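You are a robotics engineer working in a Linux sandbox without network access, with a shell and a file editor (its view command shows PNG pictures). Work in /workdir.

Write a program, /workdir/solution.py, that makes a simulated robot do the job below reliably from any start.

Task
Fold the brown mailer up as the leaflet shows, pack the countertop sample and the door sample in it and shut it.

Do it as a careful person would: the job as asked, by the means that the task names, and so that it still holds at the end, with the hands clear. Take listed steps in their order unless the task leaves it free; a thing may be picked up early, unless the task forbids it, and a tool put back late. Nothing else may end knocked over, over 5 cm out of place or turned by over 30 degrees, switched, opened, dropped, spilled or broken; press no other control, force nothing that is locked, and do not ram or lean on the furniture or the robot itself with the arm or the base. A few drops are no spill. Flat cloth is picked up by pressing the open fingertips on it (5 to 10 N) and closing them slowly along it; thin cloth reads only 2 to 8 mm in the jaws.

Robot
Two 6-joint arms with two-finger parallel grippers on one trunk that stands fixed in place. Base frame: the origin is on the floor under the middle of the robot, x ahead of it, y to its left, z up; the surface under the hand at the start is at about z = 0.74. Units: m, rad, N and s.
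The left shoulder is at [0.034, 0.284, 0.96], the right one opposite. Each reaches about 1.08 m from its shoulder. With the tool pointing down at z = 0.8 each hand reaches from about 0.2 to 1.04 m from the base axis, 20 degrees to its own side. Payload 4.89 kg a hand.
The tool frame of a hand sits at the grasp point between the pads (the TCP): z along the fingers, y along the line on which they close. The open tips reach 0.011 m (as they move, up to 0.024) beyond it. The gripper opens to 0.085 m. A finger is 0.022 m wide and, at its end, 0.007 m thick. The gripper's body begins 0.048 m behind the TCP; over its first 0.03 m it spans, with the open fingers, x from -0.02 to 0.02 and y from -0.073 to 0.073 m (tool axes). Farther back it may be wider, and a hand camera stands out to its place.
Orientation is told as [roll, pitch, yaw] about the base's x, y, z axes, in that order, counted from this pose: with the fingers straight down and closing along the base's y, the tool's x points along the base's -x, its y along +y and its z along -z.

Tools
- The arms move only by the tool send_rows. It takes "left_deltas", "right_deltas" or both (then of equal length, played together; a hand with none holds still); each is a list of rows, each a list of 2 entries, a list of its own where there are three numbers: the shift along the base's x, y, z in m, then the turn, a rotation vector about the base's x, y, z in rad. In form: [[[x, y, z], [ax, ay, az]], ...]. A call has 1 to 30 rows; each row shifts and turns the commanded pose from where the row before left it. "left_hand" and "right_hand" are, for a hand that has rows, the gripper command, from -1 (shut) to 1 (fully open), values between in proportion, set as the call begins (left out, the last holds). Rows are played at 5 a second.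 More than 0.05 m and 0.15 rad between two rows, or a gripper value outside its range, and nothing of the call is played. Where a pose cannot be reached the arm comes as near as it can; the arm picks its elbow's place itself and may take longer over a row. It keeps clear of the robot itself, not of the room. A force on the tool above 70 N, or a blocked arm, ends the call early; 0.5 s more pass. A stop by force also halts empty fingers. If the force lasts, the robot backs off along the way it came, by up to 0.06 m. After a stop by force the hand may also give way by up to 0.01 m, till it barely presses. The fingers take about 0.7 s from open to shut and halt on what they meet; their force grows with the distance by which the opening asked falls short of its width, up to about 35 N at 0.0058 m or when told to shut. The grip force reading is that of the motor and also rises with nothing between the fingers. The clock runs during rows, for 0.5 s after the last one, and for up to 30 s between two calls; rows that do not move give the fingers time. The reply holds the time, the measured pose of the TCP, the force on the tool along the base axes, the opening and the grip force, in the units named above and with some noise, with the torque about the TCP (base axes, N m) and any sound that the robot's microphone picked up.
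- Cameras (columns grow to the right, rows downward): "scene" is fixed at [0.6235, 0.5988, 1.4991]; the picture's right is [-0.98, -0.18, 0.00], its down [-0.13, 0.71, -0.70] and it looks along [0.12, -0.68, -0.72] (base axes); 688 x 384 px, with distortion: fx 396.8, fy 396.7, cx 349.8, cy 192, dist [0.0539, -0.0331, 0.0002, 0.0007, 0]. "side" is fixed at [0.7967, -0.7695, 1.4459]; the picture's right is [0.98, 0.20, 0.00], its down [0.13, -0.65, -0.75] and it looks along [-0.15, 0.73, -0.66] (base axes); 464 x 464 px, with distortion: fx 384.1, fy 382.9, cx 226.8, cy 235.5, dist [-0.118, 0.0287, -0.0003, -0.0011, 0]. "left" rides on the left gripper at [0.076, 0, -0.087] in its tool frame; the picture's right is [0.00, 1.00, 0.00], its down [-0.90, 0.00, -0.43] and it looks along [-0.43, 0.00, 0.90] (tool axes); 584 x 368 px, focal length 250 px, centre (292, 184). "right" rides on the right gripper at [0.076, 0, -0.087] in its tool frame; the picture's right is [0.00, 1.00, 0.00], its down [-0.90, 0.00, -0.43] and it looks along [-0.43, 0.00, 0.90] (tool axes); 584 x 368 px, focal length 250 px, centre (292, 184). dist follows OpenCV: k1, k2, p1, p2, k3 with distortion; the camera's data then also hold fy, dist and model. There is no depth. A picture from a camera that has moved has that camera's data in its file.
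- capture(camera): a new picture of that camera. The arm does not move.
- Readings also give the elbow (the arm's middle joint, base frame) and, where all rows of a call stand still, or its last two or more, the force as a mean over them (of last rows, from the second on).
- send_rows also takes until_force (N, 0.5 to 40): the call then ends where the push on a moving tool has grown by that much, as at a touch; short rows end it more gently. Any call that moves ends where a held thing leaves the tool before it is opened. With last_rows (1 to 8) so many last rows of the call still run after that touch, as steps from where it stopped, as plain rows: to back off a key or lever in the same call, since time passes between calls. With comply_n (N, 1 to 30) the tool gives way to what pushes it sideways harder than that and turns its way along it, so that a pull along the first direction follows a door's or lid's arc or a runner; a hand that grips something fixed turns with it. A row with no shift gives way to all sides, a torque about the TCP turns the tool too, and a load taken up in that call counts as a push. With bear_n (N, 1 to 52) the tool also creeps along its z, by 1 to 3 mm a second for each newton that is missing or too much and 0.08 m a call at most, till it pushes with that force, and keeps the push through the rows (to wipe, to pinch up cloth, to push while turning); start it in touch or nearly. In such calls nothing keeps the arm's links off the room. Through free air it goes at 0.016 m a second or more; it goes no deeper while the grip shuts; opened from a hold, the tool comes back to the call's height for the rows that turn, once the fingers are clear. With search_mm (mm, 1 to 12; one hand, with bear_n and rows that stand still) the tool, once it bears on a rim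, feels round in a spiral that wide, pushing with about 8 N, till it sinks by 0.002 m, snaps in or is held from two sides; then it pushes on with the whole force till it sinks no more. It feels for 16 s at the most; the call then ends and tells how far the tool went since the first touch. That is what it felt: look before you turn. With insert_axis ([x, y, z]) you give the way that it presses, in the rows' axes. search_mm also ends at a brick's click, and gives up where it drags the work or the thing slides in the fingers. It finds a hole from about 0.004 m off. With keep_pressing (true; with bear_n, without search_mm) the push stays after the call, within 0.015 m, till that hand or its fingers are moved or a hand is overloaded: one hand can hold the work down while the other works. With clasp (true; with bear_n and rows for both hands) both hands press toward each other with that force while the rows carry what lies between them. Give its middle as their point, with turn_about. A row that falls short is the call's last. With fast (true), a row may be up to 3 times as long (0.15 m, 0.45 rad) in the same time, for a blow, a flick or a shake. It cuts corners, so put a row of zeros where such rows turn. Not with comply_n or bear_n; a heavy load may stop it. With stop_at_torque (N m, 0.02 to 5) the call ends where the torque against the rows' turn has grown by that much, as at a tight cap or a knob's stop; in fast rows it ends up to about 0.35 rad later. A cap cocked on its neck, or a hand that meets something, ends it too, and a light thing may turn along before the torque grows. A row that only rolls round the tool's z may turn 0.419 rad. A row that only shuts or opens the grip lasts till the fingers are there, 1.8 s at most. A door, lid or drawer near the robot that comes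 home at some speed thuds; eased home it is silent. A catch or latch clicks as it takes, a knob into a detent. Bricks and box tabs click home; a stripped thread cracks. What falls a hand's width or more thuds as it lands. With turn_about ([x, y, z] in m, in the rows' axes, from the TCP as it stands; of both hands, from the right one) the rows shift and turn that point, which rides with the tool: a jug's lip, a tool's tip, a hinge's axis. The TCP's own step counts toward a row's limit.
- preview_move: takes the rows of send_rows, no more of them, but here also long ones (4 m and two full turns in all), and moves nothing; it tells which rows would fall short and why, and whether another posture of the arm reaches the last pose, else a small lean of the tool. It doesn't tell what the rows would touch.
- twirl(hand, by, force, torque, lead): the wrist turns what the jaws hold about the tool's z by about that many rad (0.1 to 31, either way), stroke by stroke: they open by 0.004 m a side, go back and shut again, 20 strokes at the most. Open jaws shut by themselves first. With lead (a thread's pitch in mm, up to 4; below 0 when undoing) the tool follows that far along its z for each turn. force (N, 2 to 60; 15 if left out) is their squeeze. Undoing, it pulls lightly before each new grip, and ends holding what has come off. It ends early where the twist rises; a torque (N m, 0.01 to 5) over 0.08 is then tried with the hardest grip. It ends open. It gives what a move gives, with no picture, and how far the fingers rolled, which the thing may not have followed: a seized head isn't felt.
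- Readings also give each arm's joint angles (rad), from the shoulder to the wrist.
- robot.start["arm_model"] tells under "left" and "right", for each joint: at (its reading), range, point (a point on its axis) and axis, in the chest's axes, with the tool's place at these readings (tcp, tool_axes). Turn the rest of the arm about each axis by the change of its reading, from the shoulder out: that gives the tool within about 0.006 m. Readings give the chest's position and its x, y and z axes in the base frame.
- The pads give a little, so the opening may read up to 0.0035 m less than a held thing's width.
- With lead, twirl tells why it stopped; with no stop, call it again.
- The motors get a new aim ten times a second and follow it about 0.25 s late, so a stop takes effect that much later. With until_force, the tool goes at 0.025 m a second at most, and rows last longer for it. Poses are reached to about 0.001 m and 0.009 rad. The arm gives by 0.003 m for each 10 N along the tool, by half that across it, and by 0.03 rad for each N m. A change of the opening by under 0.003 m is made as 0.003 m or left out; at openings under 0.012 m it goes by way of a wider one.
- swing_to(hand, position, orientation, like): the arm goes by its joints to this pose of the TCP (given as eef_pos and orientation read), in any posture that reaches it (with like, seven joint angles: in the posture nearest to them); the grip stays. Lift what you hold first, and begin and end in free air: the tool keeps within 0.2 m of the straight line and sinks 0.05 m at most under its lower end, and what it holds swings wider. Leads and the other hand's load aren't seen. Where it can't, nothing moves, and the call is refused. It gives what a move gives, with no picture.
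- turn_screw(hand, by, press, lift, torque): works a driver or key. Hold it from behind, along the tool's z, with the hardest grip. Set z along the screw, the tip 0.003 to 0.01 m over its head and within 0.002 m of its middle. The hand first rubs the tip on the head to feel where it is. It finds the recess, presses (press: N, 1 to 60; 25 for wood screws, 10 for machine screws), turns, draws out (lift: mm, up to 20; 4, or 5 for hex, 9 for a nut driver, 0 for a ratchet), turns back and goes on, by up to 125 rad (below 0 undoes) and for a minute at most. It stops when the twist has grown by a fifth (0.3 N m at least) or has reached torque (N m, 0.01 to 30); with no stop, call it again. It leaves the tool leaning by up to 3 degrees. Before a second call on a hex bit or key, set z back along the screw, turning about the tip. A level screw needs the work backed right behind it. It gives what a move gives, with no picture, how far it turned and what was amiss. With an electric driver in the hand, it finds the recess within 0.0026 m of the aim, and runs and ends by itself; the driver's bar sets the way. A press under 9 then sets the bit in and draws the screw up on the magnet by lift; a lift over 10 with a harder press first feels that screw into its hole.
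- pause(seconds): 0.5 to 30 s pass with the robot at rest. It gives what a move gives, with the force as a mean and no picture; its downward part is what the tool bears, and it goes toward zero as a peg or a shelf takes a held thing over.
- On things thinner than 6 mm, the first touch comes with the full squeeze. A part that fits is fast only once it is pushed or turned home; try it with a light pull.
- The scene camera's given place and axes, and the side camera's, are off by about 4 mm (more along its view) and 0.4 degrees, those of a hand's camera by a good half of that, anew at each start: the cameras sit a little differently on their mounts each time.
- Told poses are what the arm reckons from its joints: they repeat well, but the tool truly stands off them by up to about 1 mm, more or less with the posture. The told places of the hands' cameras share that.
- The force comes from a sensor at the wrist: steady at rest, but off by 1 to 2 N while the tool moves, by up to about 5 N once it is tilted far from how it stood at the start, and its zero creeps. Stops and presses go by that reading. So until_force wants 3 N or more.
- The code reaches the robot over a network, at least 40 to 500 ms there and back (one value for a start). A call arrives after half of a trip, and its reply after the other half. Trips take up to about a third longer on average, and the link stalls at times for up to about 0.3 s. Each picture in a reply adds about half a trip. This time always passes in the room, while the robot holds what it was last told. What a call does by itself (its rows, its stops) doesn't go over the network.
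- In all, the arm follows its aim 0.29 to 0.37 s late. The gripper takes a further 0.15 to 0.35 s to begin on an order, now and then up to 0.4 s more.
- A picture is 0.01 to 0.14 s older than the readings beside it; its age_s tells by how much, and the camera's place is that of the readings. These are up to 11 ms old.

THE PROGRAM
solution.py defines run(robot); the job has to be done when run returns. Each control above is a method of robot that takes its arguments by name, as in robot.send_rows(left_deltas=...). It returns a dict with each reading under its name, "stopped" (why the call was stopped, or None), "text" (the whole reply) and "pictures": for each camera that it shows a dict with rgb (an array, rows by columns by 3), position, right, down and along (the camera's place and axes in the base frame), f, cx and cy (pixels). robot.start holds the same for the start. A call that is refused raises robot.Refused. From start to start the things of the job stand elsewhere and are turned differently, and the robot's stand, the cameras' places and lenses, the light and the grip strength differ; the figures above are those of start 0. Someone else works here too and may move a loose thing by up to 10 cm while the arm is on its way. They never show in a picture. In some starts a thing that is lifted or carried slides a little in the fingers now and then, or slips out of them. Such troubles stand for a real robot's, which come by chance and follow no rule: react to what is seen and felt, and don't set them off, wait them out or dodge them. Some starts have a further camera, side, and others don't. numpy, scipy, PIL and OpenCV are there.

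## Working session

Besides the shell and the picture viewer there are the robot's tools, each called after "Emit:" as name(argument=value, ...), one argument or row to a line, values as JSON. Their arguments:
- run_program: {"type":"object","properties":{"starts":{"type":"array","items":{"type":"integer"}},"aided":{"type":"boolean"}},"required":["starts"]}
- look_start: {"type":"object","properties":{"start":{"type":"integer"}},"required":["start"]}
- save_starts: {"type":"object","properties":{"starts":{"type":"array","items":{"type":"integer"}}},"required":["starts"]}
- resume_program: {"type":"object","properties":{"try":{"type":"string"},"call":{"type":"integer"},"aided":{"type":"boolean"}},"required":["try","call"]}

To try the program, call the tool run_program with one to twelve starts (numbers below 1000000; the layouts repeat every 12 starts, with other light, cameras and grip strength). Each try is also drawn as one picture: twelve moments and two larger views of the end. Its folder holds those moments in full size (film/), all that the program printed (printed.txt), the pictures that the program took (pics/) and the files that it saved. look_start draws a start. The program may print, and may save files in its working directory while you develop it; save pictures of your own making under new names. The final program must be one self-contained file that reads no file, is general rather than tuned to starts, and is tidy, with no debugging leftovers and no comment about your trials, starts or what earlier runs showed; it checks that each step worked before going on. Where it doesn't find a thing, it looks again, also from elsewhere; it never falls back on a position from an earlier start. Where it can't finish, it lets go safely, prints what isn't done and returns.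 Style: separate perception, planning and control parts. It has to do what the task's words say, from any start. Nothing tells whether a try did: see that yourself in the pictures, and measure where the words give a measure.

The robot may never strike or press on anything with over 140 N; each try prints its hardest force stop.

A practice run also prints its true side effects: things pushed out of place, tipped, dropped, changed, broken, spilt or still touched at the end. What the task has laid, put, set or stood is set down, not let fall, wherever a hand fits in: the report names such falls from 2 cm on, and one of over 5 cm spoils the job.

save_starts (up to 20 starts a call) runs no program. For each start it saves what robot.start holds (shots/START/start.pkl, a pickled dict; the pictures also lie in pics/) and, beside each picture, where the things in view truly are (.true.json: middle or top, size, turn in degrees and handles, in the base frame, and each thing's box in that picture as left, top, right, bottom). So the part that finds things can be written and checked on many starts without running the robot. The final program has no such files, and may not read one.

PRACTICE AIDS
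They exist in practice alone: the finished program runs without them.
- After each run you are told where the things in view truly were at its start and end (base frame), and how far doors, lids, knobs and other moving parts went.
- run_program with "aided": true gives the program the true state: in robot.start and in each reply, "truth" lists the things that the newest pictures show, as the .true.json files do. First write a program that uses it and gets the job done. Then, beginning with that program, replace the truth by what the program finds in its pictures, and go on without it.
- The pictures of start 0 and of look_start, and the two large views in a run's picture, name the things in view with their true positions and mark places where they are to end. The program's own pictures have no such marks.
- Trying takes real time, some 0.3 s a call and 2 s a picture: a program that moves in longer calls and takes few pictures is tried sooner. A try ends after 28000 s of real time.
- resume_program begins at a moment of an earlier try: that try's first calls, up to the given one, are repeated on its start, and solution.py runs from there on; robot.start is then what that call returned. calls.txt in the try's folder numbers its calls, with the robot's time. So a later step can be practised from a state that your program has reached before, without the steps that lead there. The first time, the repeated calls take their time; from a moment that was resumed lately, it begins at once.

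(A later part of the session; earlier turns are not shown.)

Emit:
run_program(
  starts=[1,2,3,6],
  aided=true,
)

```text
start 1: the program ran to its end; ended at 289 s after 188 calls; force stops 0; side effects: none; picture: runs/037_start1/film.png
truly, at the start (base frame, m): brown mailer middle [0.735, 0.235, 0.741], turned 47.0 degrees; countertop sample middle [0.719, -0.032, 0.749], turned 104.0 degrees; brown mailer inside top [0.732, 0.238, 0.743], turned 47.0 degrees; door sample middle [0.925, -0.031, 0.749], turned 76.0 degrees; brown mailer lid middle [0.599, 0.362, 0.741], turned to -0.0 degrees (shut 90.0, open 0.0); brown mailer right lid wing middle [0.674, 0.444, 0.741], turned to 0.0 degrees (shut 90.0, open 0.0); brown mailer tuck flap middle [0.534, 0.423, 0.741], turned to -0.0 degrees (shut 90.0, open 0.0); brown mailer back wall middle [0.666, 0.299, 0.741], turned to -0.0 degrees (shut 90.0, open 0.0); brown mailer right back ear middle [0.751, 0.388, 0.741], turned to 0.0 degrees (shut 90.0, open 0.0); brown mailer left lid wing middle [0.522, 0.281, 0.741], turned to 0.0 degrees (shut 90.0, open 0.0); filter bowl middle [0.74, -0.4, 0.846], turned -90.0 degrees; white insert cup middle [0.645, 0.61, 0.773], turned -92.0 degrees; brown mailer left back ear middle [0.584, 0.209, 0.741], turned to 0.0 degrees (shut 90.0, open 0.0); teal insert cup middle [0.732, 0.61, 0.773], turned -84.0 degrees; brown mailer right outer wall middle [0.824, 0.331, 0.741], turned to 0.0 degrees (shut 90.0, open 0.0); brown mailer right wall top middle [0.849, 0.357, 0.741], turned to 0.0 degrees (shut 90.0, open 0.0)
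truly, at the end (base frame, m): brown mailer middle [0.678, 0.129, 0.741], turned -55.0 degrees; countertop sample middle [0.791, -0.145, 0.749], turned 180.0 degrees; brown mailer inside top [0.681, 0.131, 0.743], turned -55.0 degrees; door sample middle [0.931, -0.104, 0.749], turned 90.0 degrees; brown mailer left inner wall middle [0.561, 0.293, 0.742], turned to -0.2 degrees (shut 90.0, open 0.0); brown mailer left wall top middle [0.582, 0.265, 0.742], turned to -0.1 degrees (shut 90.0, open 0.0); brown mailer left outer wall middle [0.602, 0.235, 0.742], turned to 0.1 degrees (shut 90.0, open 0.0); brown mailer front wall middle [0.602, 0.074, 0.742], turned to 0.0 degrees (shut 90.0, open 0.0); brown mailer left front ear middle [0.532, 0.175, 0.742], turned to 0.0 degrees (shut 90.0, open 0.0); brown mailer right front ear middle [0.673, -0.025, 0.742], turned to 0.0 degrees (shut 90.0, open 0.0); brown mailer left back ear middle [0.683, 0.282, 0.742], turned to 0.0 degrees (shut 90.0, open 0.0); brown mailer right outer wall middle [0.754, 0.022, 0.742], turned to 0.0 degrees (shut 90.0, open 0.0); brown mailer left lid wing middle [0.767, 0.327, 0.742], turned to 0.0 degrees (shut 90.0, open 0.0); brown mailer back wall middle [0.755, 0.183, 0.741], turned to -0.0 degrees (shut 90.0, open 0.0); brown mailer right wall top middle [0.775, -0.008, 0.742], turned to 0.3 degrees (shut 90.0, open 0.0); brown mailer right inner wall middle [0.795, -0.036, 0.742], turned to -0.0 degrees (shut 90.0, open 0.0)
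truly, parts that move: brown mailer lid turns from 90 (shut) to 0 (open) degrees: -0 at the start, -0 to 0.1 on the way, 0 at the end; brown mailer right lid wing turns from 90 (shut) to 0 (open) degrees: 0 at the start, 0 to 0.1 on the way, 0.1 at the end; brown mailer tuck flap turns from 90 (shut) to 0 (open) degrees: -0 at the start, -0 to -0 on the way, 0 at the end; brown mailer back wall turns from 90 (shut) to 0 (open) degrees: -0 at the start, -0.1 to -0 on the way, -0 at the end; brown mailer right back ear turns from 90 (shut) to 0 (open) degrees: 0 at the start, 0 to 0.1 on the way, 0.1 at the end; brown mailer left lid wing turns from 90 (shut) to 0 (open) degrees: 0 at the start, -0.1 to 0 on the way, 0 at the end; brown mailer left back ear turns from 90 (shut) to 0 (open) degrees: 0 at the start, -0.1 to 0 on the way, 0 at the end; brown mailer right outer wall turns from 90 (shut) to 0 (open) degrees: 0 at the start, 0 to 0.1 on the way, 0 at the end
Stopped: could not bring the blank to the table's edge.
Not done: lay the blank at the table's edge; raise the front and back wall; fold the right ears; fold the left ears; roll the left side; roll the right side; slide the box onto the table; pack the samples; shut the lid.

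start 2: the program ran to its end; ended at 115 s after 66 calls; force stops 0; side effects: door sample was let fall 3 cm into its place; picture: runs/037_start2/film.png
truly, at the start (base frame, m): brown mailer middle [0.663, 0.123, 0.741], turned -80.0 degrees; countertop sample middle [0.578, -0.113, 0.749], turned -73.0 degrees; brown mailer inside top [0.667, 0.124, 0.743], turned -80.0 degrees; door sample middle [0.655, -0.234, 0.749], turned -27.0 degrees; filter bowl middle [0.69, -0.5, 0.846], turned -90.0 degrees; brown mailer left outer wall middle [0.641, 0.253, 0.741], turned to 0.0 degrees (shut 90.0, open 0.0); brown mailer left wall top middle [0.635, 0.288, 0.741], turned to 0.0 degrees (shut 90.0, open 0.0); brown mailer left front ear middle [0.551, 0.228, 0.741], turned to -0.0 degrees (shut 90.0, open 0.0); brown mailer left inner wall middle [0.629, 0.323, 0.741], turned to 0.0 degrees (shut 90.0, open 0.0); brown mailer left back ear middle [0.734, 0.26, 0.741], turned to 0.0 degrees (shut 90.0, open 0.0); brown mailer front wall middle [0.571, 0.107, 0.741], turned to 0.0 degrees (shut 90.0, open 0.0); brown mailer back wall middle [0.756, 0.14, 0.741], turned to -0.0 degrees (shut 90.0, open 0.0); brown mailer left lid wing middle [0.829, 0.265, 0.741], turned to 0.0 degrees (shut 90.0, open 0.0); brown mailer right inner wall middle [0.698, -0.076, 0.741], turned to 0.0 degrees (shut 90.0, open 0.0); brown mailer lid middle [0.847, 0.155, 0.741], turned to -0.0 degrees (shut 90.0, open 0.0); brown mailer right outer wall middle [0.686, -0.006, 0.741], turned to 0.0 degrees (shut 90.0, open 0.0)
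truly, at the end (base frame, m): brown mailer middle [0.594, 0.068, 0.742], turned -85.0 degrees; countertop sample middle [0.783, -0.177, 0.749], turned 0.0 degrees; brown mailer inside top [0.598, 0.068, 0.743], turned -85.0 degrees; door sample middle [0.621, -0.219, 0.749], turned 33.0 degrees; brown mailer right inner wall middle [0.612, -0.134, 0.742], turned to 0.2 degrees (shut 90.0, open 0.0); brown mailer right wall top middle [0.609, -0.098, 0.742], turned to -0.1 degrees (shut 90.0, open 0.0); brown mailer right outer wall middle [0.606, -0.063, 0.742], turned to -0.0 degrees (shut 90.0, open 0.0); brown mailer right front ear middle [0.513, -0.063, 0.742], turned to 0.0 degrees (shut 90.0, open 0.0); brown mailer right back ear middle [0.697, -0.046, 0.742], turned to 0.0 degrees (shut 90.0, open 0.0); brown mailer right lid wing middle [0.79, -0.026, 0.742], turned to 0.0 degrees (shut 90.0, open 0.0); filter bowl middle [0.69, -0.5, 0.846], turned -90.0 degrees; brown mailer left inner wall middle [0.576, 0.269, 0.742], turned to 0.0 degrees (shut 90.0, open 0.0); brown mailer left wall top middle [0.579, 0.234, 0.742], turned to 0.0 degrees (shut 90.0, open 0.0); brown mailer left outer wall middle [0.582, 0.198, 0.742], turned to 0.0 degrees (shut 90.0, open 0.0); brown mailer front wall middle [0.501, 0.059, 0.741], turned to -0.1 degrees (shut 90.0, open 0.0); white insert cup middle [0.595, 0.51, 0.773], turned -92.0 degrees
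truly, parts that move: brown mailer left outer wall turns from 90 (shut) to 0 (open) degrees: 0 at the start, 0 to 0 on the way, 0 at the end; brown mailer left wall top turns from 90 (shut) to 0 (open) degrees: 0 at the start, 0 to 0 on the way, 0 at the end; brown mailer left front ear turns from 90 (shut) to 0 (open) degrees: -0 at the start, -0 to 0.4 on the way, 0.4 at the end; brown mailer left inner wall turns from 90 (shut) to 0 (open) degrees: 0 at the start, 0 to 0 on the way, 0 at the end; brown mailer left back ear turns from 90 (shut) to 0 (open) degrees: 0 at the start, 0 to 0 on the way, 0 at the end; brown mailer front wall turns from 90 (shut) to 0 (open) degrees: 0 at the start, -0.1 to 0 on the way, -0.1 at the end; brown mailer back wall turns from 90 (shut) to 0 (open) degrees: -0 at the start, -0 to -0 on the way, -0 at the end; brown mailer left lid wing turns from 90 (shut) to 0 (open) degrees: 0 at the start, 0 to 0 on the way, 0 at the end
lay the blank out: the sample is not in the fingers
Stopped: 1.0023529411764707 is not a number from -1 to 1.
Not done: lay the blank at the table's edge; raise the front and back wall; fold the right ears; fold the left ears; roll the left side; roll the right side; slide the box onto the table; pack the samples; shut the lid.

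start 3: the program ran to its end; ended at 460 s after 252 calls; force stops 0; side effects: none; picture: runs/037_start3/film.png
truly, at the start (base frame, m): brown mailer middle [0.728, 0.086, 0.741], turned -40.0 degrees; countertop sample middle [0.752, -0.197, 0.749], turned -36.0 degrees; brown mailer inside top [0.731, 0.089, 0.743], turned -40.0 degrees; door sample middle [0.71, -0.303, 0.749], turned 4.0 degrees; brown mailer left inner wall middle [0.574, 0.217, 0.741], turned to 0.0 degrees (shut 90.0, open 0.0); brown mailer left wall top middle [0.601, 0.194, 0.741], turned to 0.0 degrees (shut 90.0, open 0.0); brown mailer left front ear middle [0.575, 0.094, 0.741], turned to -0.0 degrees (shut 90.0, open 0.0); brown mailer left outer wall middle [0.628, 0.171, 0.741], turned to 0.0 degrees (shut 90.0, open 0.0); filter bowl middle [0.69, -0.6, 0.846], turned -90.0 degrees; brown mailer left back ear middle [0.694, 0.236, 0.741], turned to 0.0 degrees (shut 90.0, open 0.0); white insert cup middle [0.595, 0.41, 0.773], turned -92.0 degrees; brown mailer front wall middle [0.668, 0.015, 0.741], turned to 0.0 degrees (shut 90.0, open 0.0); teal insert cup middle [0.682, 0.41, 0.773], turned -84.0 degrees; brown mailer back wall middle [0.789, 0.158, 0.741], turned to -0.0 degrees (shut 90.0, open 0.0); brown mailer left lid wing middle [0.764, 0.301, 0.741], turned to 0.0 degrees (shut 90.0, open 0.0); brown mailer right front ear middle [0.762, -0.064, 0.741], turned to -0.0 degrees (shut 90.0, open 0.0)
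truly, at the end (base frame, m): brown mailer middle [0.535, -0.027, 0.741], turned -86.0 degrees; countertop sample middle [0.843, -0.275, 0.749], turned 0.0 degrees; brown mailer inside top [0.539, -0.027, 0.743], turned -86.0 degrees; door sample middle [0.71, -0.303, 0.749], turned 4.0 degrees; brown mailer left lid wing middle [0.607, 0.09, 0.866], turned to 1.4 degrees (shut 90.0, open 0.0); brown mailer right lid wing middle [0.624, -0.132, 0.866], turned to 0.0 degrees (shut 90.0, open 0.0); brown mailer tuck flap middle [0.628, -0.02, 0.953], turned to 1.0 degrees (shut 90.0, open 0.0); brown mailer right front ear middle [0.506, -0.126, 0.775], turned to 86.4 degrees (shut 90.0, open 0.0); brown mailer left front ear middle [0.491, 0.064, 0.775], turned to 90.9 degrees (shut 90.0, open 0.0); brown mailer lid middle [0.616, -0.021, 0.865], turned to 0.8 degrees (shut 90.0, open 0.0); brown mailer left back ear middle [0.567, 0.072, 0.777], turned to 86.0 degrees (shut 90.0, open 0.0); brown mailer right back ear middle [0.582, -0.12, 0.777], turned to 87.2 degrees (shut 90.0, open 0.0); brown mailer front wall middle [0.471, -0.032, 0.774], turned to 84.7 degrees (shut 90.0, open 0.0); brown mailer left outer wall middle [0.526, 0.103, 0.742], turned to 0.0 degrees (shut 90.0, open 0.0); brown mailer left wall top middle [0.523, 0.139, 0.742], turned to -0.4 degrees (shut 90.0, open 0.0); brown mailer right outer wall middle [0.545, -0.158, 0.742], turned to 0.0 degrees (shut 90.0, open 0.0)
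truly, parts that move: brown mailer left inner wall turns from 90 (shut) to 0 (open) degrees: 0 at the start, -0.1 to 0.8 on the way, 0.3 at the end; brown mailer left wall top turns from 90 (shut) to 0 (open) degrees: 0 at the start, -0.7 to 0.4 on the way, -0.4 at the end; brown mailer left front ear turns from 90 (shut) to 0 (open) degrees: -0 at the start, -34.4 to 172 on the way, 90.9 at the end; brown mailer left outer wall turns from 90 (shut) to 0 (open) degrees: 0 at the start, -0.2 to 0.1 on the way, 0 at the end; brown mailer left back ear turns from 90 (shut) to 0 (open) degrees: 0 at the start, -32.3 to 165.4 on the way, 86 at the end; brown mailer front wall turns from 90 (shut) to 0 (open) degrees: 0 at the start, -1.8 to 151.2 on the way, 84.7 at the end; brown mailer back wall turns from 90 (shut) to 0 (open) degrees: -0 at the start, -1.2 to 150.5 on the way, 80.8 at the end; brown mailer left lid wing turns from 90 (shut) to 0 (open) degrees: 0 at the start, 0 to 1.8 on the way, 1.4 at the end
roll the left side wall in: a pose was out of reach
roll the left side wall in: a pose was out of reach
roll the left side wall in: a pose was out of reach
Stopped: could not roll the left side wall in.
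Not done: roll the left side; roll the right side; slide the box onto the table; pack the samples; shut the lid.

start 6: the program ran to its end; ended at 239 s after 173 calls; force stops 0; side effects: none; picture: runs/037_start6/film.png
truly, at the start (base frame, m): brown mailer middle [0.716, 0.046, 0.741], turned -104.0 degrees; countertop sample middle [0.689, -0.273, 0.749], turned -70.0 degrees; brown mailer inside top [0.72, 0.045, 0.743], turned -104.0 degrees; door sample middle [0.923, -0.247, 0.749], turned 137.0 degrees; brown mailer right inner wall middle [0.668, -0.15, 0.741], turned to 0.0 degrees (shut 90.0, open 0.0); filter bowl middle [0.74, -0.6, 0.846], turned -90.0 degrees; brown mailer right wall top middle [0.677, -0.116, 0.741], turned to 0.0 degrees (shut 90.0, open 0.0); brown mailer left front ear middle [0.656, 0.187, 0.741], turned to -0.0 degrees (shut 90.0, open 0.0); white insert cup middle [0.645, 0.41, 0.773], turned -92.0 degrees; brown mailer right outer wall middle [0.685, -0.081, 0.741], turned to 0.0 degrees (shut 90.0, open 0.0); brown mailer left wall top middle [0.756, 0.208, 0.741], turned to 0.0 degrees (shut 90.0, open 0.0); brown mailer left outer wall middle [0.748, 0.173, 0.741], turned to 0.0 degrees (shut 90.0, open 0.0); brown mailer right front ear middle [0.597, -0.051, 0.741], turned to -0.0 degrees (shut 90.0, open 0.0); brown mailer left inner wall middle [0.765, 0.242, 0.741], turned to 0.0 degrees (shut 90.0, open 0.0); brown mailer front wall middle [0.625, 0.069, 0.741], turned to 0.0 degrees (shut 90.0, open 0.0); teal insert cup middle [0.732, 0.41, 0.773], turned -84.0 degrees
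truly, at the end (base frame, m): brown mailer middle [0.6, -0.022, 0.742], turned -92.0 degrees; countertop sample middle [0.691, -0.294, 0.749], turned 45.0 degrees; brown mailer inside top [0.604, -0.022, 0.743], turned -92.0 degrees; door sample middle [0.831, -0.254, 0.749], turned 180.0 degrees; brown mailer right front ear middle [0.504, -0.141, 0.741], turned to 0.0 degrees (shut 90.0, open 0.0); brown mailer left front ear middle [0.511, 0.104, 0.741], turned to -1.6 degrees (shut 90.0, open 0.0); brown mailer right outer wall middle [0.596, -0.153, 0.742], turned to -0.0 degrees (shut 90.0, open 0.0); brown mailer right wall top middle [0.595, -0.188, 0.742], turned to 0.0 degrees (shut 90.0, open 0.0); brown mailer left outer wall middle [0.604, 0.109, 0.742], turned to 0.0 degrees (shut 90.0, open 0.0); brown mailer left wall top middle [0.605, 0.145, 0.742], turned to 0.0 degrees (shut 90.0, open 0.0); brown mailer right inner wall middle [0.594, -0.224, 0.742], turned to 0.0 degrees (shut 90.0, open 0.0); brown mailer left inner wall middle [0.606, 0.18, 0.742], turned to -0.0 degrees (shut 90.0, open 0.0); brown mailer front wall middle [0.507, -0.019, 0.741], turned to -0.1 degrees (shut 90.0, open 0.0); brown mailer right back ear middle [0.689, -0.147, 0.742], turned to -0.0 degrees (shut 90.0, open 0.0); brown mailer left back ear middle [0.697, 0.098, 0.742], turned to 0.0 degrees (shut 90.0, open 0.0); brown mailer back wall middle [0.694, -0.025, 0.742], turned to -0.0 degrees (shut 90.0, open 0.0)
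truly, parts that move: brown mailer right inner wall turns from 90 (shut) to 0 (open) degrees: 0 at the start, 0 to 0 on the way, 0 at the end; brown mailer right wall top turns from 90 (shut) to 0 (open) degrees: 0 at the start, 0 to 0 on the way, 0 at the end; brown mailer left front ear turns from 90 (shut) to 0 (open) degrees: -0 at the start, -1.6 to -0 on the way, -1.6 at the end; brown mailer right outer wall turns from 90 (shut) to 0 (open) degrees: 0 at the start, 0 to 0 on the way, -0 at the end; brown mailer left wall top turns from 90 (shut) to 0 (open) degrees: 0 at the start, 0 to 0 on the way, 0 at the end; brown mailer left outer wall turns from 90 (shut) to 0 (open) degrees: 0 at the start, 0 to 0 on the way, 0 at the end; brown mailer right front ear turns from 90 (shut) to 0 (open) degrees: -0 at the start, -0 to -0 on the way, 0 at the end; brown mailer left inner wall turns from 90 (shut) to 0 (open) degrees: 0 at the start, 0 to 0 on the way, -0 at the end
lay the blank out: a finger came down on something
Stopped: could not bring the blank to the table's edge.
Not done: lay the blank at the table's edge; raise the front and back wall; fold the right ears; fold the left ears; roll the left side; roll the right side; slide the box onto the table; pack the samples; shut the lid.
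```

```bash
cd /workdir; cut -c1-170 runs/037_start6/log.txt | head -75
```

```text
== 0 find the mailer from call 0
1 2s find_blank: l [540 250 340] F[-1 0 0] o85 r [540 -189 340] F[0 0 -1] o85 |
4 6s survey: l [720 238 310] F[0 0 0] o85 r [720 -182 310] F[0 0 0] o85 | teal@[819 410 773 -96 0]
7 12s survey: l [720 198 310] F[-1 0 0] o85 r [720 -142 310] F[0 0 0] o85 |
10 16s survey: l [604 152 256] F[0 0 -1] o85 r [605 -96 256] F[0 -1 0] o85 |
13 20s survey: l [731 144 39] F[0 0 0] o0 r [732 -66 39] F[0 0 0] o0 |
14 22s survey: l [732 144 27] F[0 0 0] o0 | STOP stopped in row 7 (left hand): the force on the tool changed
15 24s survey: r [732 -66 27] F[0 0 1] o0 | STOP stopped in row 8 (right hand): the force on the tool changed
16 26s survey: l [732 144 57] F[0 0 -1] o0 |
17 28s survey: r [732 -66 57] F[0 0 -1] o0 |
   box [717.2  45.3 739.9] -13.770766331857313 edge [572.   45.3 739.9] 0.0 {'left': np.float64(0.09999999999990905), 'right': np.float64(-0.10000000000002274)} {'counter
== 1 lay the blank at the table's edge from call 17
18 32s stand_aside: l [-214 215 290] F[-1 0 0] o0 |
19 35s pick: r [32 -292 136] F[0 0 0] o85 | teal@[732 410 773 -84 0]
21 37s pick: r [46 -313 99] F[0 0 0] o85 |
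22 38s take: r [47 -313 55] F[0 0 0] o63 |
23 40s take: r [46 -314 29] F[0 0 0] o63 |
24 42s take: r [46 -314 29] F[0 0 0] o50 |
25 44s take: r [46 -313 61] F[0 0 -3] o50 | countertop@[689 -273 781 -70 0]
26 48s park: r [55 -339 61] F[0 -1 -3] o50 | countertop@[692 -294 781 45 0]
27 50s set_down: r [54 -339 29] F[0 -1 -3] o50 | countertop@[691 -294 750 45 0]
28 52s set_down: r [54 -339 29] F[0 -1 -1] o58 |
29 53s set_down: r [54 -339 70] F[0 -1 -1] o58 |
30 54s park: r [54 -339 159] F[0 -1 -1] o58 |
31 56s stand_aside: l [-215 215 290] F[0 1 -1] o0 |
32 60s pick: r [244 -222 136] F[0 0 -1] o85 |
34 62s pick: r [268 -233 99] F[0 0 0] o85 |
35 64s take: r [268 -233 55] F[0 0 -1] o63 |
36 66s take: r [268 -233 29] F[0 0 0] o63 |
37 68s take: r [268 -233 29] F[0 0 0] o50 |
38 70s take: r [268 -233 61] F[0 0 -2] o50 | door@[923 -247 781 137 0]
39 72s park: r [180 -265 61] F[0 0 -1] o50 | door@[831 -255 781 -180 0]
40 74s set_down: r [180 -264 29] F[0 -1 -1] o50 | door@[831 -254 750 180 0]
41 76s set_down: r [180 -264 29] F[0 -1 0] o58 |
42 77s set_down: r [180 -264 70] F[0 -1 -1] o58 |
43 78s park: r [180 -264 159] F[0 -1 -1] o58 |
44 80s look: l [-90 90 255] F[-1 0 0] o85 r [-31 -150 255] F[0 -2 0] o85 |
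   LOOK 0.0s [717.2  45.9] -13.9 
   err [1.2 0.2] 0.1 
47 83s slide_blank: l [-81 166 85] F[-1 -1 1] o0 r [81 -166 84] F[0 0 1] o0 |
48 84s slide_blank: l [-81 166 39] F[0 0 0] o0 r [81 -166 39] F[0 -1 0] o0 |
49 86s slide_blank: l [-80 166 25] F[0 0 0] o0 r [81 -166 25] F[0 0 0] o0 |
50 87s slide_blank: l [-75 160 25] F[-1 0 0] o0 r [75 -160 25] F[0 0 0] o0 |
51 92s slide_blank: l [-213 41 26] F[0 0 0] o0 r [9 -233 24] F[0 0 0] o0 | brown@[600 -22 742 -91 0]
52 93s slide_blank: l [-216 43 25] F[0 0 -1] o0 r [13 -235 24] F[0 0 0] o0 |
53 95s slide_blank: l [-216 43 85] F[0 0 -1] o0 r [13 -235 84] F[1 0 0] o0 |
54 97s look: l [-65 124 255] F[-1 0 -1] o85 r [-64 -123 254] F[0 -2 0] o85 |
   LOOK 0.0s [600.5 -22.3] -1.3 
   err [ 0.5 -0.3] -0.3 
57 99s look: l [-68 121 255] F[-1 0 0] o85 r [-61 -126 254] F[-1 -1 0] o85 |
   LOOK 0.0s [600.6 -22.5] -1.3 
   err [ 0.6 -0.5] -0.3 
60 102s slide_blank: l [-80 165 85] F[0 -1 0] o0 r [81 -166 84] F[0 0 0] o0 |
61 104s slide_blank: l [-79 166 39] F[-1 -1 0] o0 r [81 -165 39] F[0 0 1] o0 |
62 105s slide_blank: l [-80 166 25] F[0 0 0] o0 r [81 -166 24] F[0 0 0] o0 |
63 107s slide_blank: l [-74 160 25] F[-1 0 0] o0 r [75 -160 24] F[0 0 0] o0 |
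64 108s slide_blank: l [-83 158 25] F[0 0 0] o0 r [74 -158 24] F[1 -1 0] o0 |
65 109s slide_blank: l [-86 161 25] F[0 0 0] o0 r [76 -161 24] F[0 0 0] o0 |
66 110s slide_blank: l [-86 161 85] F[0 1 0] o0 r [77 -161 84] F[0 0 0] o0 |
67 113s look: l [-64 124 256] F[0 0 -1] o85 r [-65 -125 254] F[0 -1 0] o85 |
   LOOK 0.0s [600.8 -22.8] -1.3 
   err [ 0.9 -0.8] -0.3 
70 115s look: l [-67 121 255] F[0 0 -1] o85 r [-62 -126 254] F[0 -2 0] o85 |
   LOOK 0.0s [600.8 -22.7] -1.3 
   err [ 0.8 -0.6] -0.3 
73 118s slide_blank: l [-79 166 85] F[-1 0 0] o0 r [80 -166 84] F[0 0 0] o0 |
74 119s slide_blank: l [-80 166 39] F[0 0 0] o0 r [81 -166 39] F[0 0 1] o0 |
75 121s slide_blank: l [-79 166 25] F[-1 -1 0] o0 r [80 -166 24] F[0 0 0] o0 |
76 122s slide_blank: l [-73 160 26] F[-1 0 0] o0 r [75 -160 25] F[0 0 -1] o0 |
77 124s slide_blank: l [-82 158 25] F[0 1 0] o0 r [72 -159 25] F[1 -1 0] o0 |
78 125s slide_blank: l [-86 161 25] F[0 0 0] o0 r [75 -161 24] F[0 0 0] o0 |
79 126s slide_blank: l [-86 161 85] F[-1 0 -1] o0 r [75 -161 84] F[0 0 -1] o0 |
80 128s look: l [-64 125 256] F[-1 0 0] o85 r [-66 -124 254] F[0 -2 0] o85 |
   LOOK 0.0s [600.4 -22.8] -1.5 
   err [ 0.4 -0.8] 0.5 
```

```bash
cd /workdir; grep -v -E "err|look:|stand_aside|set_down" runs/037_start1/log.txt | cut -c1-150 | sed -n '28,62p'; echo; sed -n '12,60p' runs/037_start2/log.txt | cut -c1-150 | grep -v -E "err|look:|stand_aside" | tail -28
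```

```text
43 71s park: r [-379 118 159] F[0 1 -1] o58 |
   LOOK 0.0s [734.  235.6] 137.0 
47 77s slide_blank: l [79 -166 86] F[0 0 0] o0 r [-82 165 85] F[0 0 0] o0 |
48 78s slide_blank: l [79 -166 40] F[0 0 1] o0 r [-81 165 39] F[0 0 0] o0 |
49 80s slide_blank: l [80 -166 25] F[0 0 0] o0 r [-81 164 26] F[0 0 0] o0 |
50 81s slide_blank: l [74 -161 26] F[0 0 0] o0 r [-75 159 25] F[0 1 0] o0 |
51 88s slide_blank: l [-146 51 27] F[1 -1 3] o0 r [108 295 26] F[-1 0 0] o0 | brown@[711 162 741 17 0]
52 90s slide_blank: l [-154 70 27] F[1 -1 3] o0 r [129 280 26] F[0 0 0] o0 | brown@[710 156 742 15 0]
53 91s slide_blank: l [-156 67 27] F[0 2 3] o0 r [132 284 26] F[0 0 0] o0 |
54 92s slide_blank: l [-156 67 85] F[0 0 0] o0 r [132 284 85] F[0 0 0] o0 |
   LOOK 0.0s [622.5  99.5] 58.5 
   LOOK 0.0s [710.6 156.2] 105.6 
61 102s slide_blank: l [80 -167 86] F[0 0 0] o0 r [-81 165 86] F[0 0 0] o0 |
62 103s slide_blank: l [80 -167 40] F[0 -1 1] o0 r [-81 166 39] F[0 0 0] o0 |
63 105s slide_blank: l [80 -167 26] F[0 0 1] o0 r [-81 165 26] F[0 0 0] o0 |
64 106s slide_blank: l [74 -161 26] F[0 0 0] o0 r [-74 159 26] F[-1 0 0] o0 |
65 111s slide_blank: l [-90 -74 27] F[1 -1 3] o0 r [49 252 26] F[-1 0 0] o0 | brown@[676 123 742 -10 0]
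66 112s slide_blank: l [-90 -77 27] F[0 1 4] o0 r [50 256 26] F[-1 0 0] o0 | brown@[678 123 742 -10 0]
67 113s slide_blank: l [-89 -78 86] F[0 0 0] o0 r [50 257 86] F[0 0 -1] o0 |
   LOOK 0.0s [629.3 112. ] 56.0 
   LOOK 0.0s [676.8 123.2] 79.9 
74 123s slide_blank: l [80 164 87] F[0 0 0] o0 r [-80 -168 87] F[0 0 -1] o0 |
75 124s slide_blank: l [80 164 40] F[0 0 1] o0 r [-80 -167 40] F[0 0 0] o0 |
76 126s slide_blank: l [80 164 26] F[0 0 0] o0 r [-80 -167 26] F[0 0 0] o0 |
77 127s slide_blank: l [74 158 26] F[0 0 0] o0 r [-74 -161 26] F[0 0 0] o0 |
78 134s slide_blank: l [180 61 26] F[0 0 0] o0 r [-169 107 26] F[0 0 0] o0 | brown@[677 127 742 -34 0]
79 136s slide_blank: l [184 40 27] F[0 1 3] o0 r [-157 131 26] F[0 0 0] o0 | brown@[686 128 742 -37 0]
80 137s slide_blank: l [186 38 27] F[-1 1 3] o0 r [-160 133 26] F[0 0 0] o0 |
81 138s slide_blank: l [187 38 86] F[0 0 0] o0 r [-160 134 86] F[0 0 -1] o0 |
   LOOK 0.0s [597.3 151.9] 1.9 
   LOOK 0.0s [685.6 129. ] 52.2 
88 145s slide_blank: l [81 164 86] F[0 0 0] o0 r [-80 -168 86] F[-1 0 0] o0 |
89 146s slide_blank: l [81 164 40] F[0 0 0] o0 r [-80 -168 40] F[0 0 0] o0 |
90 148s slide_blank: l [81 164 26] F[0 0 0] o0 r [-80 -168 26] F[0 0 0] o0 |
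91 149s slide_blank: l [75 158 26] F[0 0 0] o0 r [-74 -161 27] F[0 -1 0] o0 |

35 62s take: r [-71 -349 56] F[0 1 0] o63 |
36 65s take: r [-71 -348 30] F[0 1 1] o63 |
37 67s take: r [-71 -348 30] F[0 0 0] o50 |
38 68s take: r [-72 -348 62] F[0 0 0] o50 | door@[655 -234 781 -28 0]
39 71s park: r [-84 -333 63] F[1 -1 -1] o50 | door@[640 -216 782 45 0]
40 74s set_down: r [-84 -334 31] F[0 0 -1] o50 | door@[640 -217 750 45 0]
41 76s set_down: r [-84 -334 31] F[0 0 0] o58 |
42 77s set_down: r [-84 -334 71] F[0 0 -1] o58 |
43 78s park: r [-84 -334 161] F[0 0 0] o58 |
   LOOK 0.0s [662.1 125.4] 9.8 
47 84s slide_blank: l [-81 166 85] F[-1 0 0] o0 r [79 -167 87] F[0 0 0] o0 |
48 85s slide_blank: l [-81 165 38] F[-1 0 0] o0 r [80 -167 41] F[0 0 1] o0 |
49 87s slide_blank: l [-81 166 24] F[0 0 0] o0 r [80 -167 26] F[0 0 0] o0 |
50 89s slide_blank: l [-75 159 24] F[0 0 0] o0 r [73 -161 26] F[0 0 0] o0 |
51 92s slide_blank: l [-175 129 25] F[0 0 0] o0 r [-84 -213 27] F[2 1 3] o0 | brown@[593 70 742 -85 0]
52 94s slide_blank: l [-178 133 25] F[0 -1 0] o0 r [-82 -216 27] F[-1 2 4] o0 | brown@[594 68 742 -85 0]
53 95s slide_blank: l [-178 133 84] F[0 0 0] o0 r [-81 -216 86] F[0 0 0] o0 |
   LOOK 0.0s [548.3  64.3] 1.8 
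58 103s pick: r [-1 -306 138] F[0 0 0] o85 |
60 104s pick: r [17 -289 100] F[0 0 0] o85 |
61 106s take: r [17 -290 57] F[0 0 0] o63 |
62 109s take: r [18 -290 31] F[0 0 0] o63 |
63 111s take: r [18 -290 31] F[0 0 0] o50 |
64 113s take: r [17 -290 63] F[0 0 -1] o50 | door@[640 -217 781 45 0]
65 114s park: r [-13 -301 63] F[0 0 0] o26 | door@[621 -219 749 33 0] STOP stopped in row 5 (right hand): the held thing left the tool;
!! lay the blank out: the sample is not in the fingers
!! Stopped: 1.0023529411764707 is not a number from -1 to 1.
!! Not done: lay the blank at the table's edge; raise the front and back wall; fold the right ears; fold the left ears; roll the left side; roll the r
```

View /workdir/runs/037_start2/film.png

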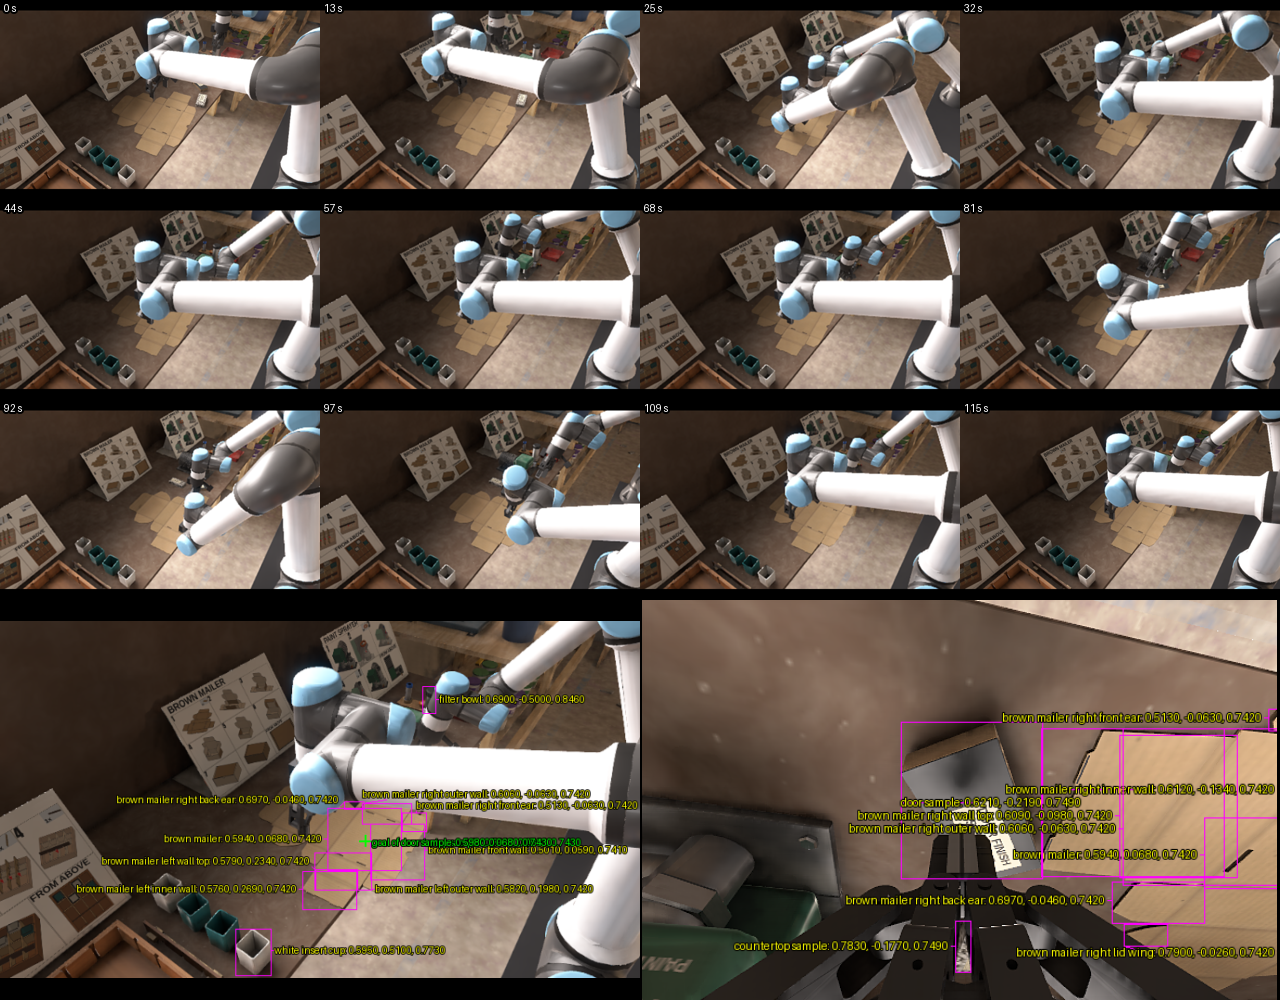

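```bash
cd /workdir; a=$(grep -n "^== 2" runs/037_start3/log.txt | cut -d: -f1); tail -n +$a runs/037_start3/log.txt | grep -v -E "look:" | cut -c1-170 | head -150
```

```text
== 2 raise the front and back wall from call 97
98 163s raise_back: l [268 134 51] F[0 -4 4] o0 r [-114 -11 24] F[1 0 0] o85 |
99 165s raise_back: r [-115 -11 -11] F[1 0 1] o85 | brown@[545 -23 749 -91 17]
100 167s raise_back: l [264 76 54] F[0 -4 3] o0 |
101 170s raise_back: r [-115 -11 31] F[1 0 0] o85 | brown@[545 -23 748 -91 15]
102 171s raise_back: r [-13 -11 46] F[1 0 0] o85 |
103 173s raise_back: r [-13 -11 21] F[2 0 3] o85 |
104 175s raise_back: r [-12 -11 17] F[-1 -4 29] o86 | Bw=13 lid=9 brown@[545 -23 742 -91 0]
105 177s raise_back: r [-12 -11 17] F[4 -1 29] o86 |
106 181s raise_back: l [-48 76 189] F[1 -4 3] o0 | Bw=118 flap=2
107 184s raise_back: l [216 76 148] F[0 -5 4] o0 | Bw=53 lid=1
108 186s raise_back: l [216 206 188] F[-1 -5 2] o0 |
109 189s raise_back: r [-13 -12 54] F[1 -1 0] o85 |
   LOOK 0.1s [543.5 -24.1] -0.9 Bw=53
   err [-1.5 -1.1] 0.1 
113 194s raise_front: l [23 47 52] F[0 0 0] o70 r [-167 -44 67] F[1 0 0] o0 |
114 196s raise_front: l [23 48 25] F[0 0 0] o70 |
115 199s raise_front: l [24 47 14] F[-3 0 23] o75 | brown@[546 -28 741 -91 0]
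116 201s raise_front: l [25 44 13] F[-2 -6 30] o76 |
117 203s raise_front: l [24 43 13] F[-1 -7 28] o76 |
118 204s raise_front: l [24 41 12] F[-1 -6 28] o76 |
119 206s raise_front: r [-140 -50 -1] F[0 0 0] o0 |
120 209s raise_front: r [-82 -50 70] F[-2 -1 -3] o0 | Fw=80 Bw=49 brown@[553 -25 741 -87 0]
121 211s raise_front: r [-121 -50 35] F[1 0 0] o0 | Fw=40
122 212s raise_front: r [-137 -69 105] F[0 0 0] o0 |
123 215s raise_front: l [22 44 11] F[-1 1 5] o74 |
124 216s raise_front: l [10 75 69] F[-1 -1 0] o70 | STOP stopped in row 3 (left hand): the held thing left the tool;
125 217s raise_front: l [6 84 91] F[0 -1 0] o70 |
   LOOK 0.1s [551.2 -25.7] 3.1 Fw=40 Bw=53
   err [-0.8  0.3] 0.1 
129 224s crease_wall: l [20 235 174] F[-1 -3 3] o0 r [21 -199 107] F[1 0 1] o70 |
130 226s crease_wall: r [20 -199 21] F[1 0 1] o70 |
131 228s crease_wall: r [22 -199 17] F[-4 3 30] o74 |
132 230s crease_wall: r [22 -199 17] F[-3 0 30] o75 |
133 231s crease_wall: r [21 -199 17] F[0 2 30] o75 |
134 235s crease_wall: l [122 71 37] F[0 -3 0] o0 | Bw=58
135 237s crease_wall: l [34 63 67] F[2 -2 2] o0 | Bw=126 brown@[541 -26 742 -84 0]
136 240s crease_wall: l [23 63 53] F[6 0 25] o0 | Bw=144 LBe=-13 RBe=-13
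137 242s crease_wall: l [20 63 48] F[6 -3 32] o0 | Bw=150 LBe=-32 RBe=-32
138 245s crease_wall: l [43 63 57] F[0 -1 2] o0 | Bw=124 LBe=-14 RBe=-14
139 247s crease_wall: l [106 71 53] F[-1 -2 1] o0 | Bw=82
140 250s crease_wall: l [19 233 173] F[-1 -3 2] o0 |
141 252s crease_wall: r [18 -198 29] F[1 0 1] o67 | brown@[538 -25 741 -84 0] STOP stopped in row 4 (right hand): the held thing left the tool;
142 253s crease_wall: r [21 -199 42] F[1 1 0] o70 |
143 254s crease_wall: r [0 -199 151] F[1 0 1] o70 |
   LOOK 0.1s [537.3 -25.1] 5.6 Fw=40 Bw=81 LBe=-14 RBe=-14
   err [-0.7 -0.1] -0.4 
147 263s crease_wall: l [19 199 107] F[-1 -1 2] o70 r [-134 -88 157] F[1 0 0] o0 |
148 265s crease_wall: l [19 198 22] F[0 -1 3] o70 |
149 267s crease_wall: l [20 198 20] F[-4 -3 30] o74 |
150 269s crease_wall: l [19 198 19] F[-2 0 30] o74 |
151 270s crease_wall: l [19 197 19] F[-2 0 29] o74 |
152 272s crease_wall: r [-124 -13 39] F[0 0 0] o0 |
153 274s crease_wall: r [-37 -15 63] F[-3 0 1] o0 | Fw=131 brown@[543 -26 742 -83 0]
154 276s crease_wall: r [-27 -14 52] F[-9 -3 19] o0 | Fw=145 LFe=-16 RFe=-16
155 279s crease_wall: r [-24 -14 47] F[-13 -4 29] o0 | Fw=151 LFe=-34 RFe=-34
156 281s crease_wall: r [-46 -15 58] F[0 -1 1] o0 | Fw=127 LFe=-15 RFe=-15
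157 282s crease_wall: r [-105 -14 63] F[1 0 0] o0 | Fw=85
158 285s crease_wall: r [-133 -88 157] F[1 0 1] o0 |
159 287s crease_wall: l [17 198 32] F[-1 -1 0] o70 | Bw=80 brown@[540 -26 742 -83 0] STOP stopped in row 4 (left hand): the held thing left the tool;
160 288s crease_wall: l [19 198 44] F[0 -1 0] o70 |
161 290s crease_wall: l [0 198 154] F[-1 -1 0] o70 |
   LOOK 0.1s [539.8 -25.8] 6.6 Fw=82 Bw=80 LBe=-14 LFe=-14 RBe=-14 RFe=-14
   err [-0.1  0.2] -0.4 
== 3 fold the right ears from call 164
165 296s pin_base: l [-24 70 164] F[0 1 1] o34 r [-15 -205 133] F[1 1 0] o0 |
166 298s pin_base: l [-3 33 64] F[0 0 2] o34 |
167 300s pin_base: l [2 33 29] F[-1 0 1] o34 |
168 303s pin_base: l [2 32 27] F[-4 3 31] o36 |
169 304s pin_base: l [2 32 28] F[-1 2 30] o35 |
170 306s pin_base: l [2 33 27] F[0 0 29] o35 |
171 308s fold_ear: r [107 -129 36] F[1 1 0] o0 |
172 313s fold_ear: r [46 -71 45] F[0 0 0] o0 | Bw=70 RBe=168
173 316s fold_ear: r [30 -175 73] F[2 1 0] o0 | RBe=88
174 318s fold_ear: r [-106 -129 39] F[2 -1 1] o0 |
175 323s fold_ear: r [-43 -71 44] F[2 0 0] o0 | Fw=73 RFe=166
176 326s fold_ear: r [-27 -175 71] F[1 0 -1] o0 | RFe=87
177 327s unpin_base: l [0 35 39] F[0 0 1] o33 | STOP stopped in row 4 (left hand): the held thing left the tool;
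178 329s unpin_base: l [1 33 52] F[-1 0 0] o33 |
179 331s unpin_base: l [-24 142 172] F[0 0 0] o33 |
   LOOK 0.1s [538.8 -25.6] 6.6 Fw=73 Bw=71 LBe=-14 LFe=-15 RBe=88 RFe=87
   err [-0.1  0.4] -0.4 
== 4 fold the left ears from call 182
183 336s pin_base: l [-15 205 134] F[-1 -4 3] o0 r [-24 -69 165] F[1 -1 2] o34 |
184 338s pin_base: r [-4 -32 64] F[1 0 1] o34 |
185 339s pin_base: r [1 -33 29] F[0 0 1] o34 |
186 342s pin_base: r [1 -32 26] F[-5 -2 29] o36 |
187 344s pin_base: r [1 -33 26] F[-1 0 30] o35 |
188 346s fold_ear: l [108 129 29] F[-1 -4 3] o0 | Bw=75 brown@[541 -27 741 -85 0]
189 351s fold_ear: l [51 71 47] F[-2 -2 4] o0 | Bw=66 LBe=165
190 354s fold_ear: l [34 175 79] F[-1 -4 3] o0 | LBe=86
191 356s fold_ear: l [-109 130 31] F[0 -3 3] o0 |
192 361s fold_ear: l [-51 72 47] F[1 -2 4] o0 | Fw=61 LFe=172
193 364s fold_ear: l [-34 175 78] F[-1 -4 3] o0 | Fw=67 LFe=91
194 366s straighten_back: l [154 122 117] F[-1 -3 2] o0 |
195 368s straighten_back: l [104 121 142] F[0 -4 1] o0 | Bw=83
196 369s straighten_back: l [81 122 145] F[0 -3 2] o0 | Bw=92
197 371s straighten_back: l [109 196 140] F[-2 -3 1] o0 | Bw=83
198 374s straighten_front: l [-111 59 57] F[0 -3 3] o0 |
199 375s straighten_front: l [-96 59 69] F[-1 -3 3] o0 | Fw=74
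200 377s straighten_front: l [-85 59 73] F[-1 -4 3] o0 | Fw=85
201 378s straighten_front: l [-112 178 95] F[0 -4 3] o0 |
202 380s unpin_base: r [0 -33 37] F[0 0 0] o33 | STOP stopped in row 4 (right hand): the held thing left the tool;
203 381s unpin_base: r [2 -34 51] F[0 0 0] o33 |
204 383s unpin_base: r [-24 -143 172] F[0 0 0] o33 |
   LOOK 0.1s [539.8 -26.6] 4.9 Fw=85 Bw=83 LBe=86 LFe=92 RBe=88 RFe=87
   err [-0.2  0.4] -0.1 
== 5 roll the left side from call 207
208 389s pin_base: l [-15 204 134] F[-1 -3 4] o0 r [-24 -69 165] F[0 0 1] o34 |
209 390s pin_base: r [-4 -33 65] F[0 0 1] o34 |
210 392s pin_base: r [2 -32 29] F[1 0 1] o34 |
211 395s pin_base: r [2 -32 27] F[-4 -2 31] o35 |
212 396s pin_base: r [2 -33 27] F[-1 -1 30] o35 |
213 398s roll_side: l [-69 240 81] F[1 -4 4] o46 |
214 400s roll_side: l [-70 239 0] F[0 -4 4] o46 |
!! roll the left side wall in: a pose was out of reach
215 403s back_away: l [-70 240 0] F[0 -4 4] o46 r [2 -33 24] F[1 0 24] o48 |
216 404s back_away: l [-76 261 9] F[0 -5 2] o46 r [-5 -34 38] F[0 0 0] o45 | brown@[539 -27 741 -85 0] STOP stopped in row 3 (right hand): the held thing left the tool;
217 405s back_away: l [-77 261 9] F[0 -5 3] o46 r [-3 -33 51] F[0 0 0] o45 |
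218 407s back_away: l [-95 314 32] F[0 -5 4] o46 r [-14 -34 110] F[0 -1 0] o45 |
219 408s back_away: l [-95 314 201] F[-1 -5 3] o46 r [-14 -33 200] F[1 0 0] o45 |
   LOOK 0.1s [538.9 -26.5] 4.5 Fw=84 Bw=82 LBe=87 LFe=94 Lwg=2 Low=93 Lwt=90 Liw=89 RBe=87 RFe=86
   err [-0.   0.5] -0.5 Low=93(0) Lwt=90(-0) Liw=89(0)
223 413s pin_base: l [-15 206 133] F[-1 -3 3] o0 r [-24 -70 165] F[0 0 0] o34 |
224 415s pin_base: r [-4 -33 64] F[0 0 1] o34 |
225 417s pin_base: r [1 -33 29] F[1 0 1] o34 |
226 419s pin_base: r [1 -33 26] F[-7 -1 32] o36 |
227 420s pin_base: r [1 -33 27] F[1 -1 30] o36 |
228 422s roll_side: l [-70 241 81] F[0 -4 4] o46 |
229 424s roll_side: l [-70 241 -8] F[0 -4 4] o46 |
!! roll the left side wall in: a pose was out of reach
230 426s back_away: l [-70 241 -8] F[0 -4 4] o46 r [2 -33 24] F[4 -2 22] o47 |
231 428s back_away: l [-78 264 2] F[0 -5 4] o46 r [-6 -34 38] F[0 0 0] o45 | brown@[537 -27 741 -85 0] STOP stopped in row 3 (right hand): the held thing left the tool;
232 429s back_away: l [-77 262 2] F[0 -5 4] o46 r [-3 -33 50] F[1 0 0] o45 |
233 430s back_away: l [-95 316 24] F[0 -5 3] o46 r [-14 -33 110] F[0 -1 1] o45 |
234 432s back_away: l [-95 315 201] F[0 -4 3] o46 r [-14 -34 200] F[0 0 0] o45 |
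   LOOK 0.1s [536.9 -26.8] 4.3 Fw=84 Bw=82 LBe=86 LFe=94 Low=91 Lwt=91 Liw=92 RBe=87 RFe=86
   err [-0.1  0.2] -0.7 Low=91(0) Lwt=91(-0) Liw=92(0)
238 437s pin_base: l [-16 206 134] F[-2 -3 3] o0 r [-24 -70 165] F[0 0 1] o34 |
239 439s pin_base: r [-4 -33 65] F[1 0 1] o34 |
240 441s pin_base: r [1 -34 29] F[0 0 1] o34 |
241 443s pin_base: r [1 -33 27] F[-6 -3 30] o36 |
242 445s pin_base: r [1 -33 27] F[-1 -1 30] o35 |
243 447s roll_side: l [-69 242 81] F[0 -5 4] o46 |
244 448s roll_side: l [-69 241 -10] F[0 -5 4] o46 |
!! roll the left side wall in: a pose was out of reach
245 451s back_away: l [-69 241 -10] F[-1 -4 4] o46 r [1 -34 24] F[2 0 23] o48 |
246 453s back_away: l [-76 264 -1] F[0 -5 3] o46 r [-5 -34 39] F[0 -1 0] o45 | Bw=81 brown@[535 -27 741 -86 0] STOP stopped in row 3 (right hand): the held thing left the
247 454s back_away: l [-76 264 -1] F[0 -6 3] o46 r [-5 -34 51] F[0 0 0] o46 |
248 455s back_away: l [-93 316 21] F[-1 -6 3] o46 r [-15 -33 110] F[0 0 0] o46 |
```

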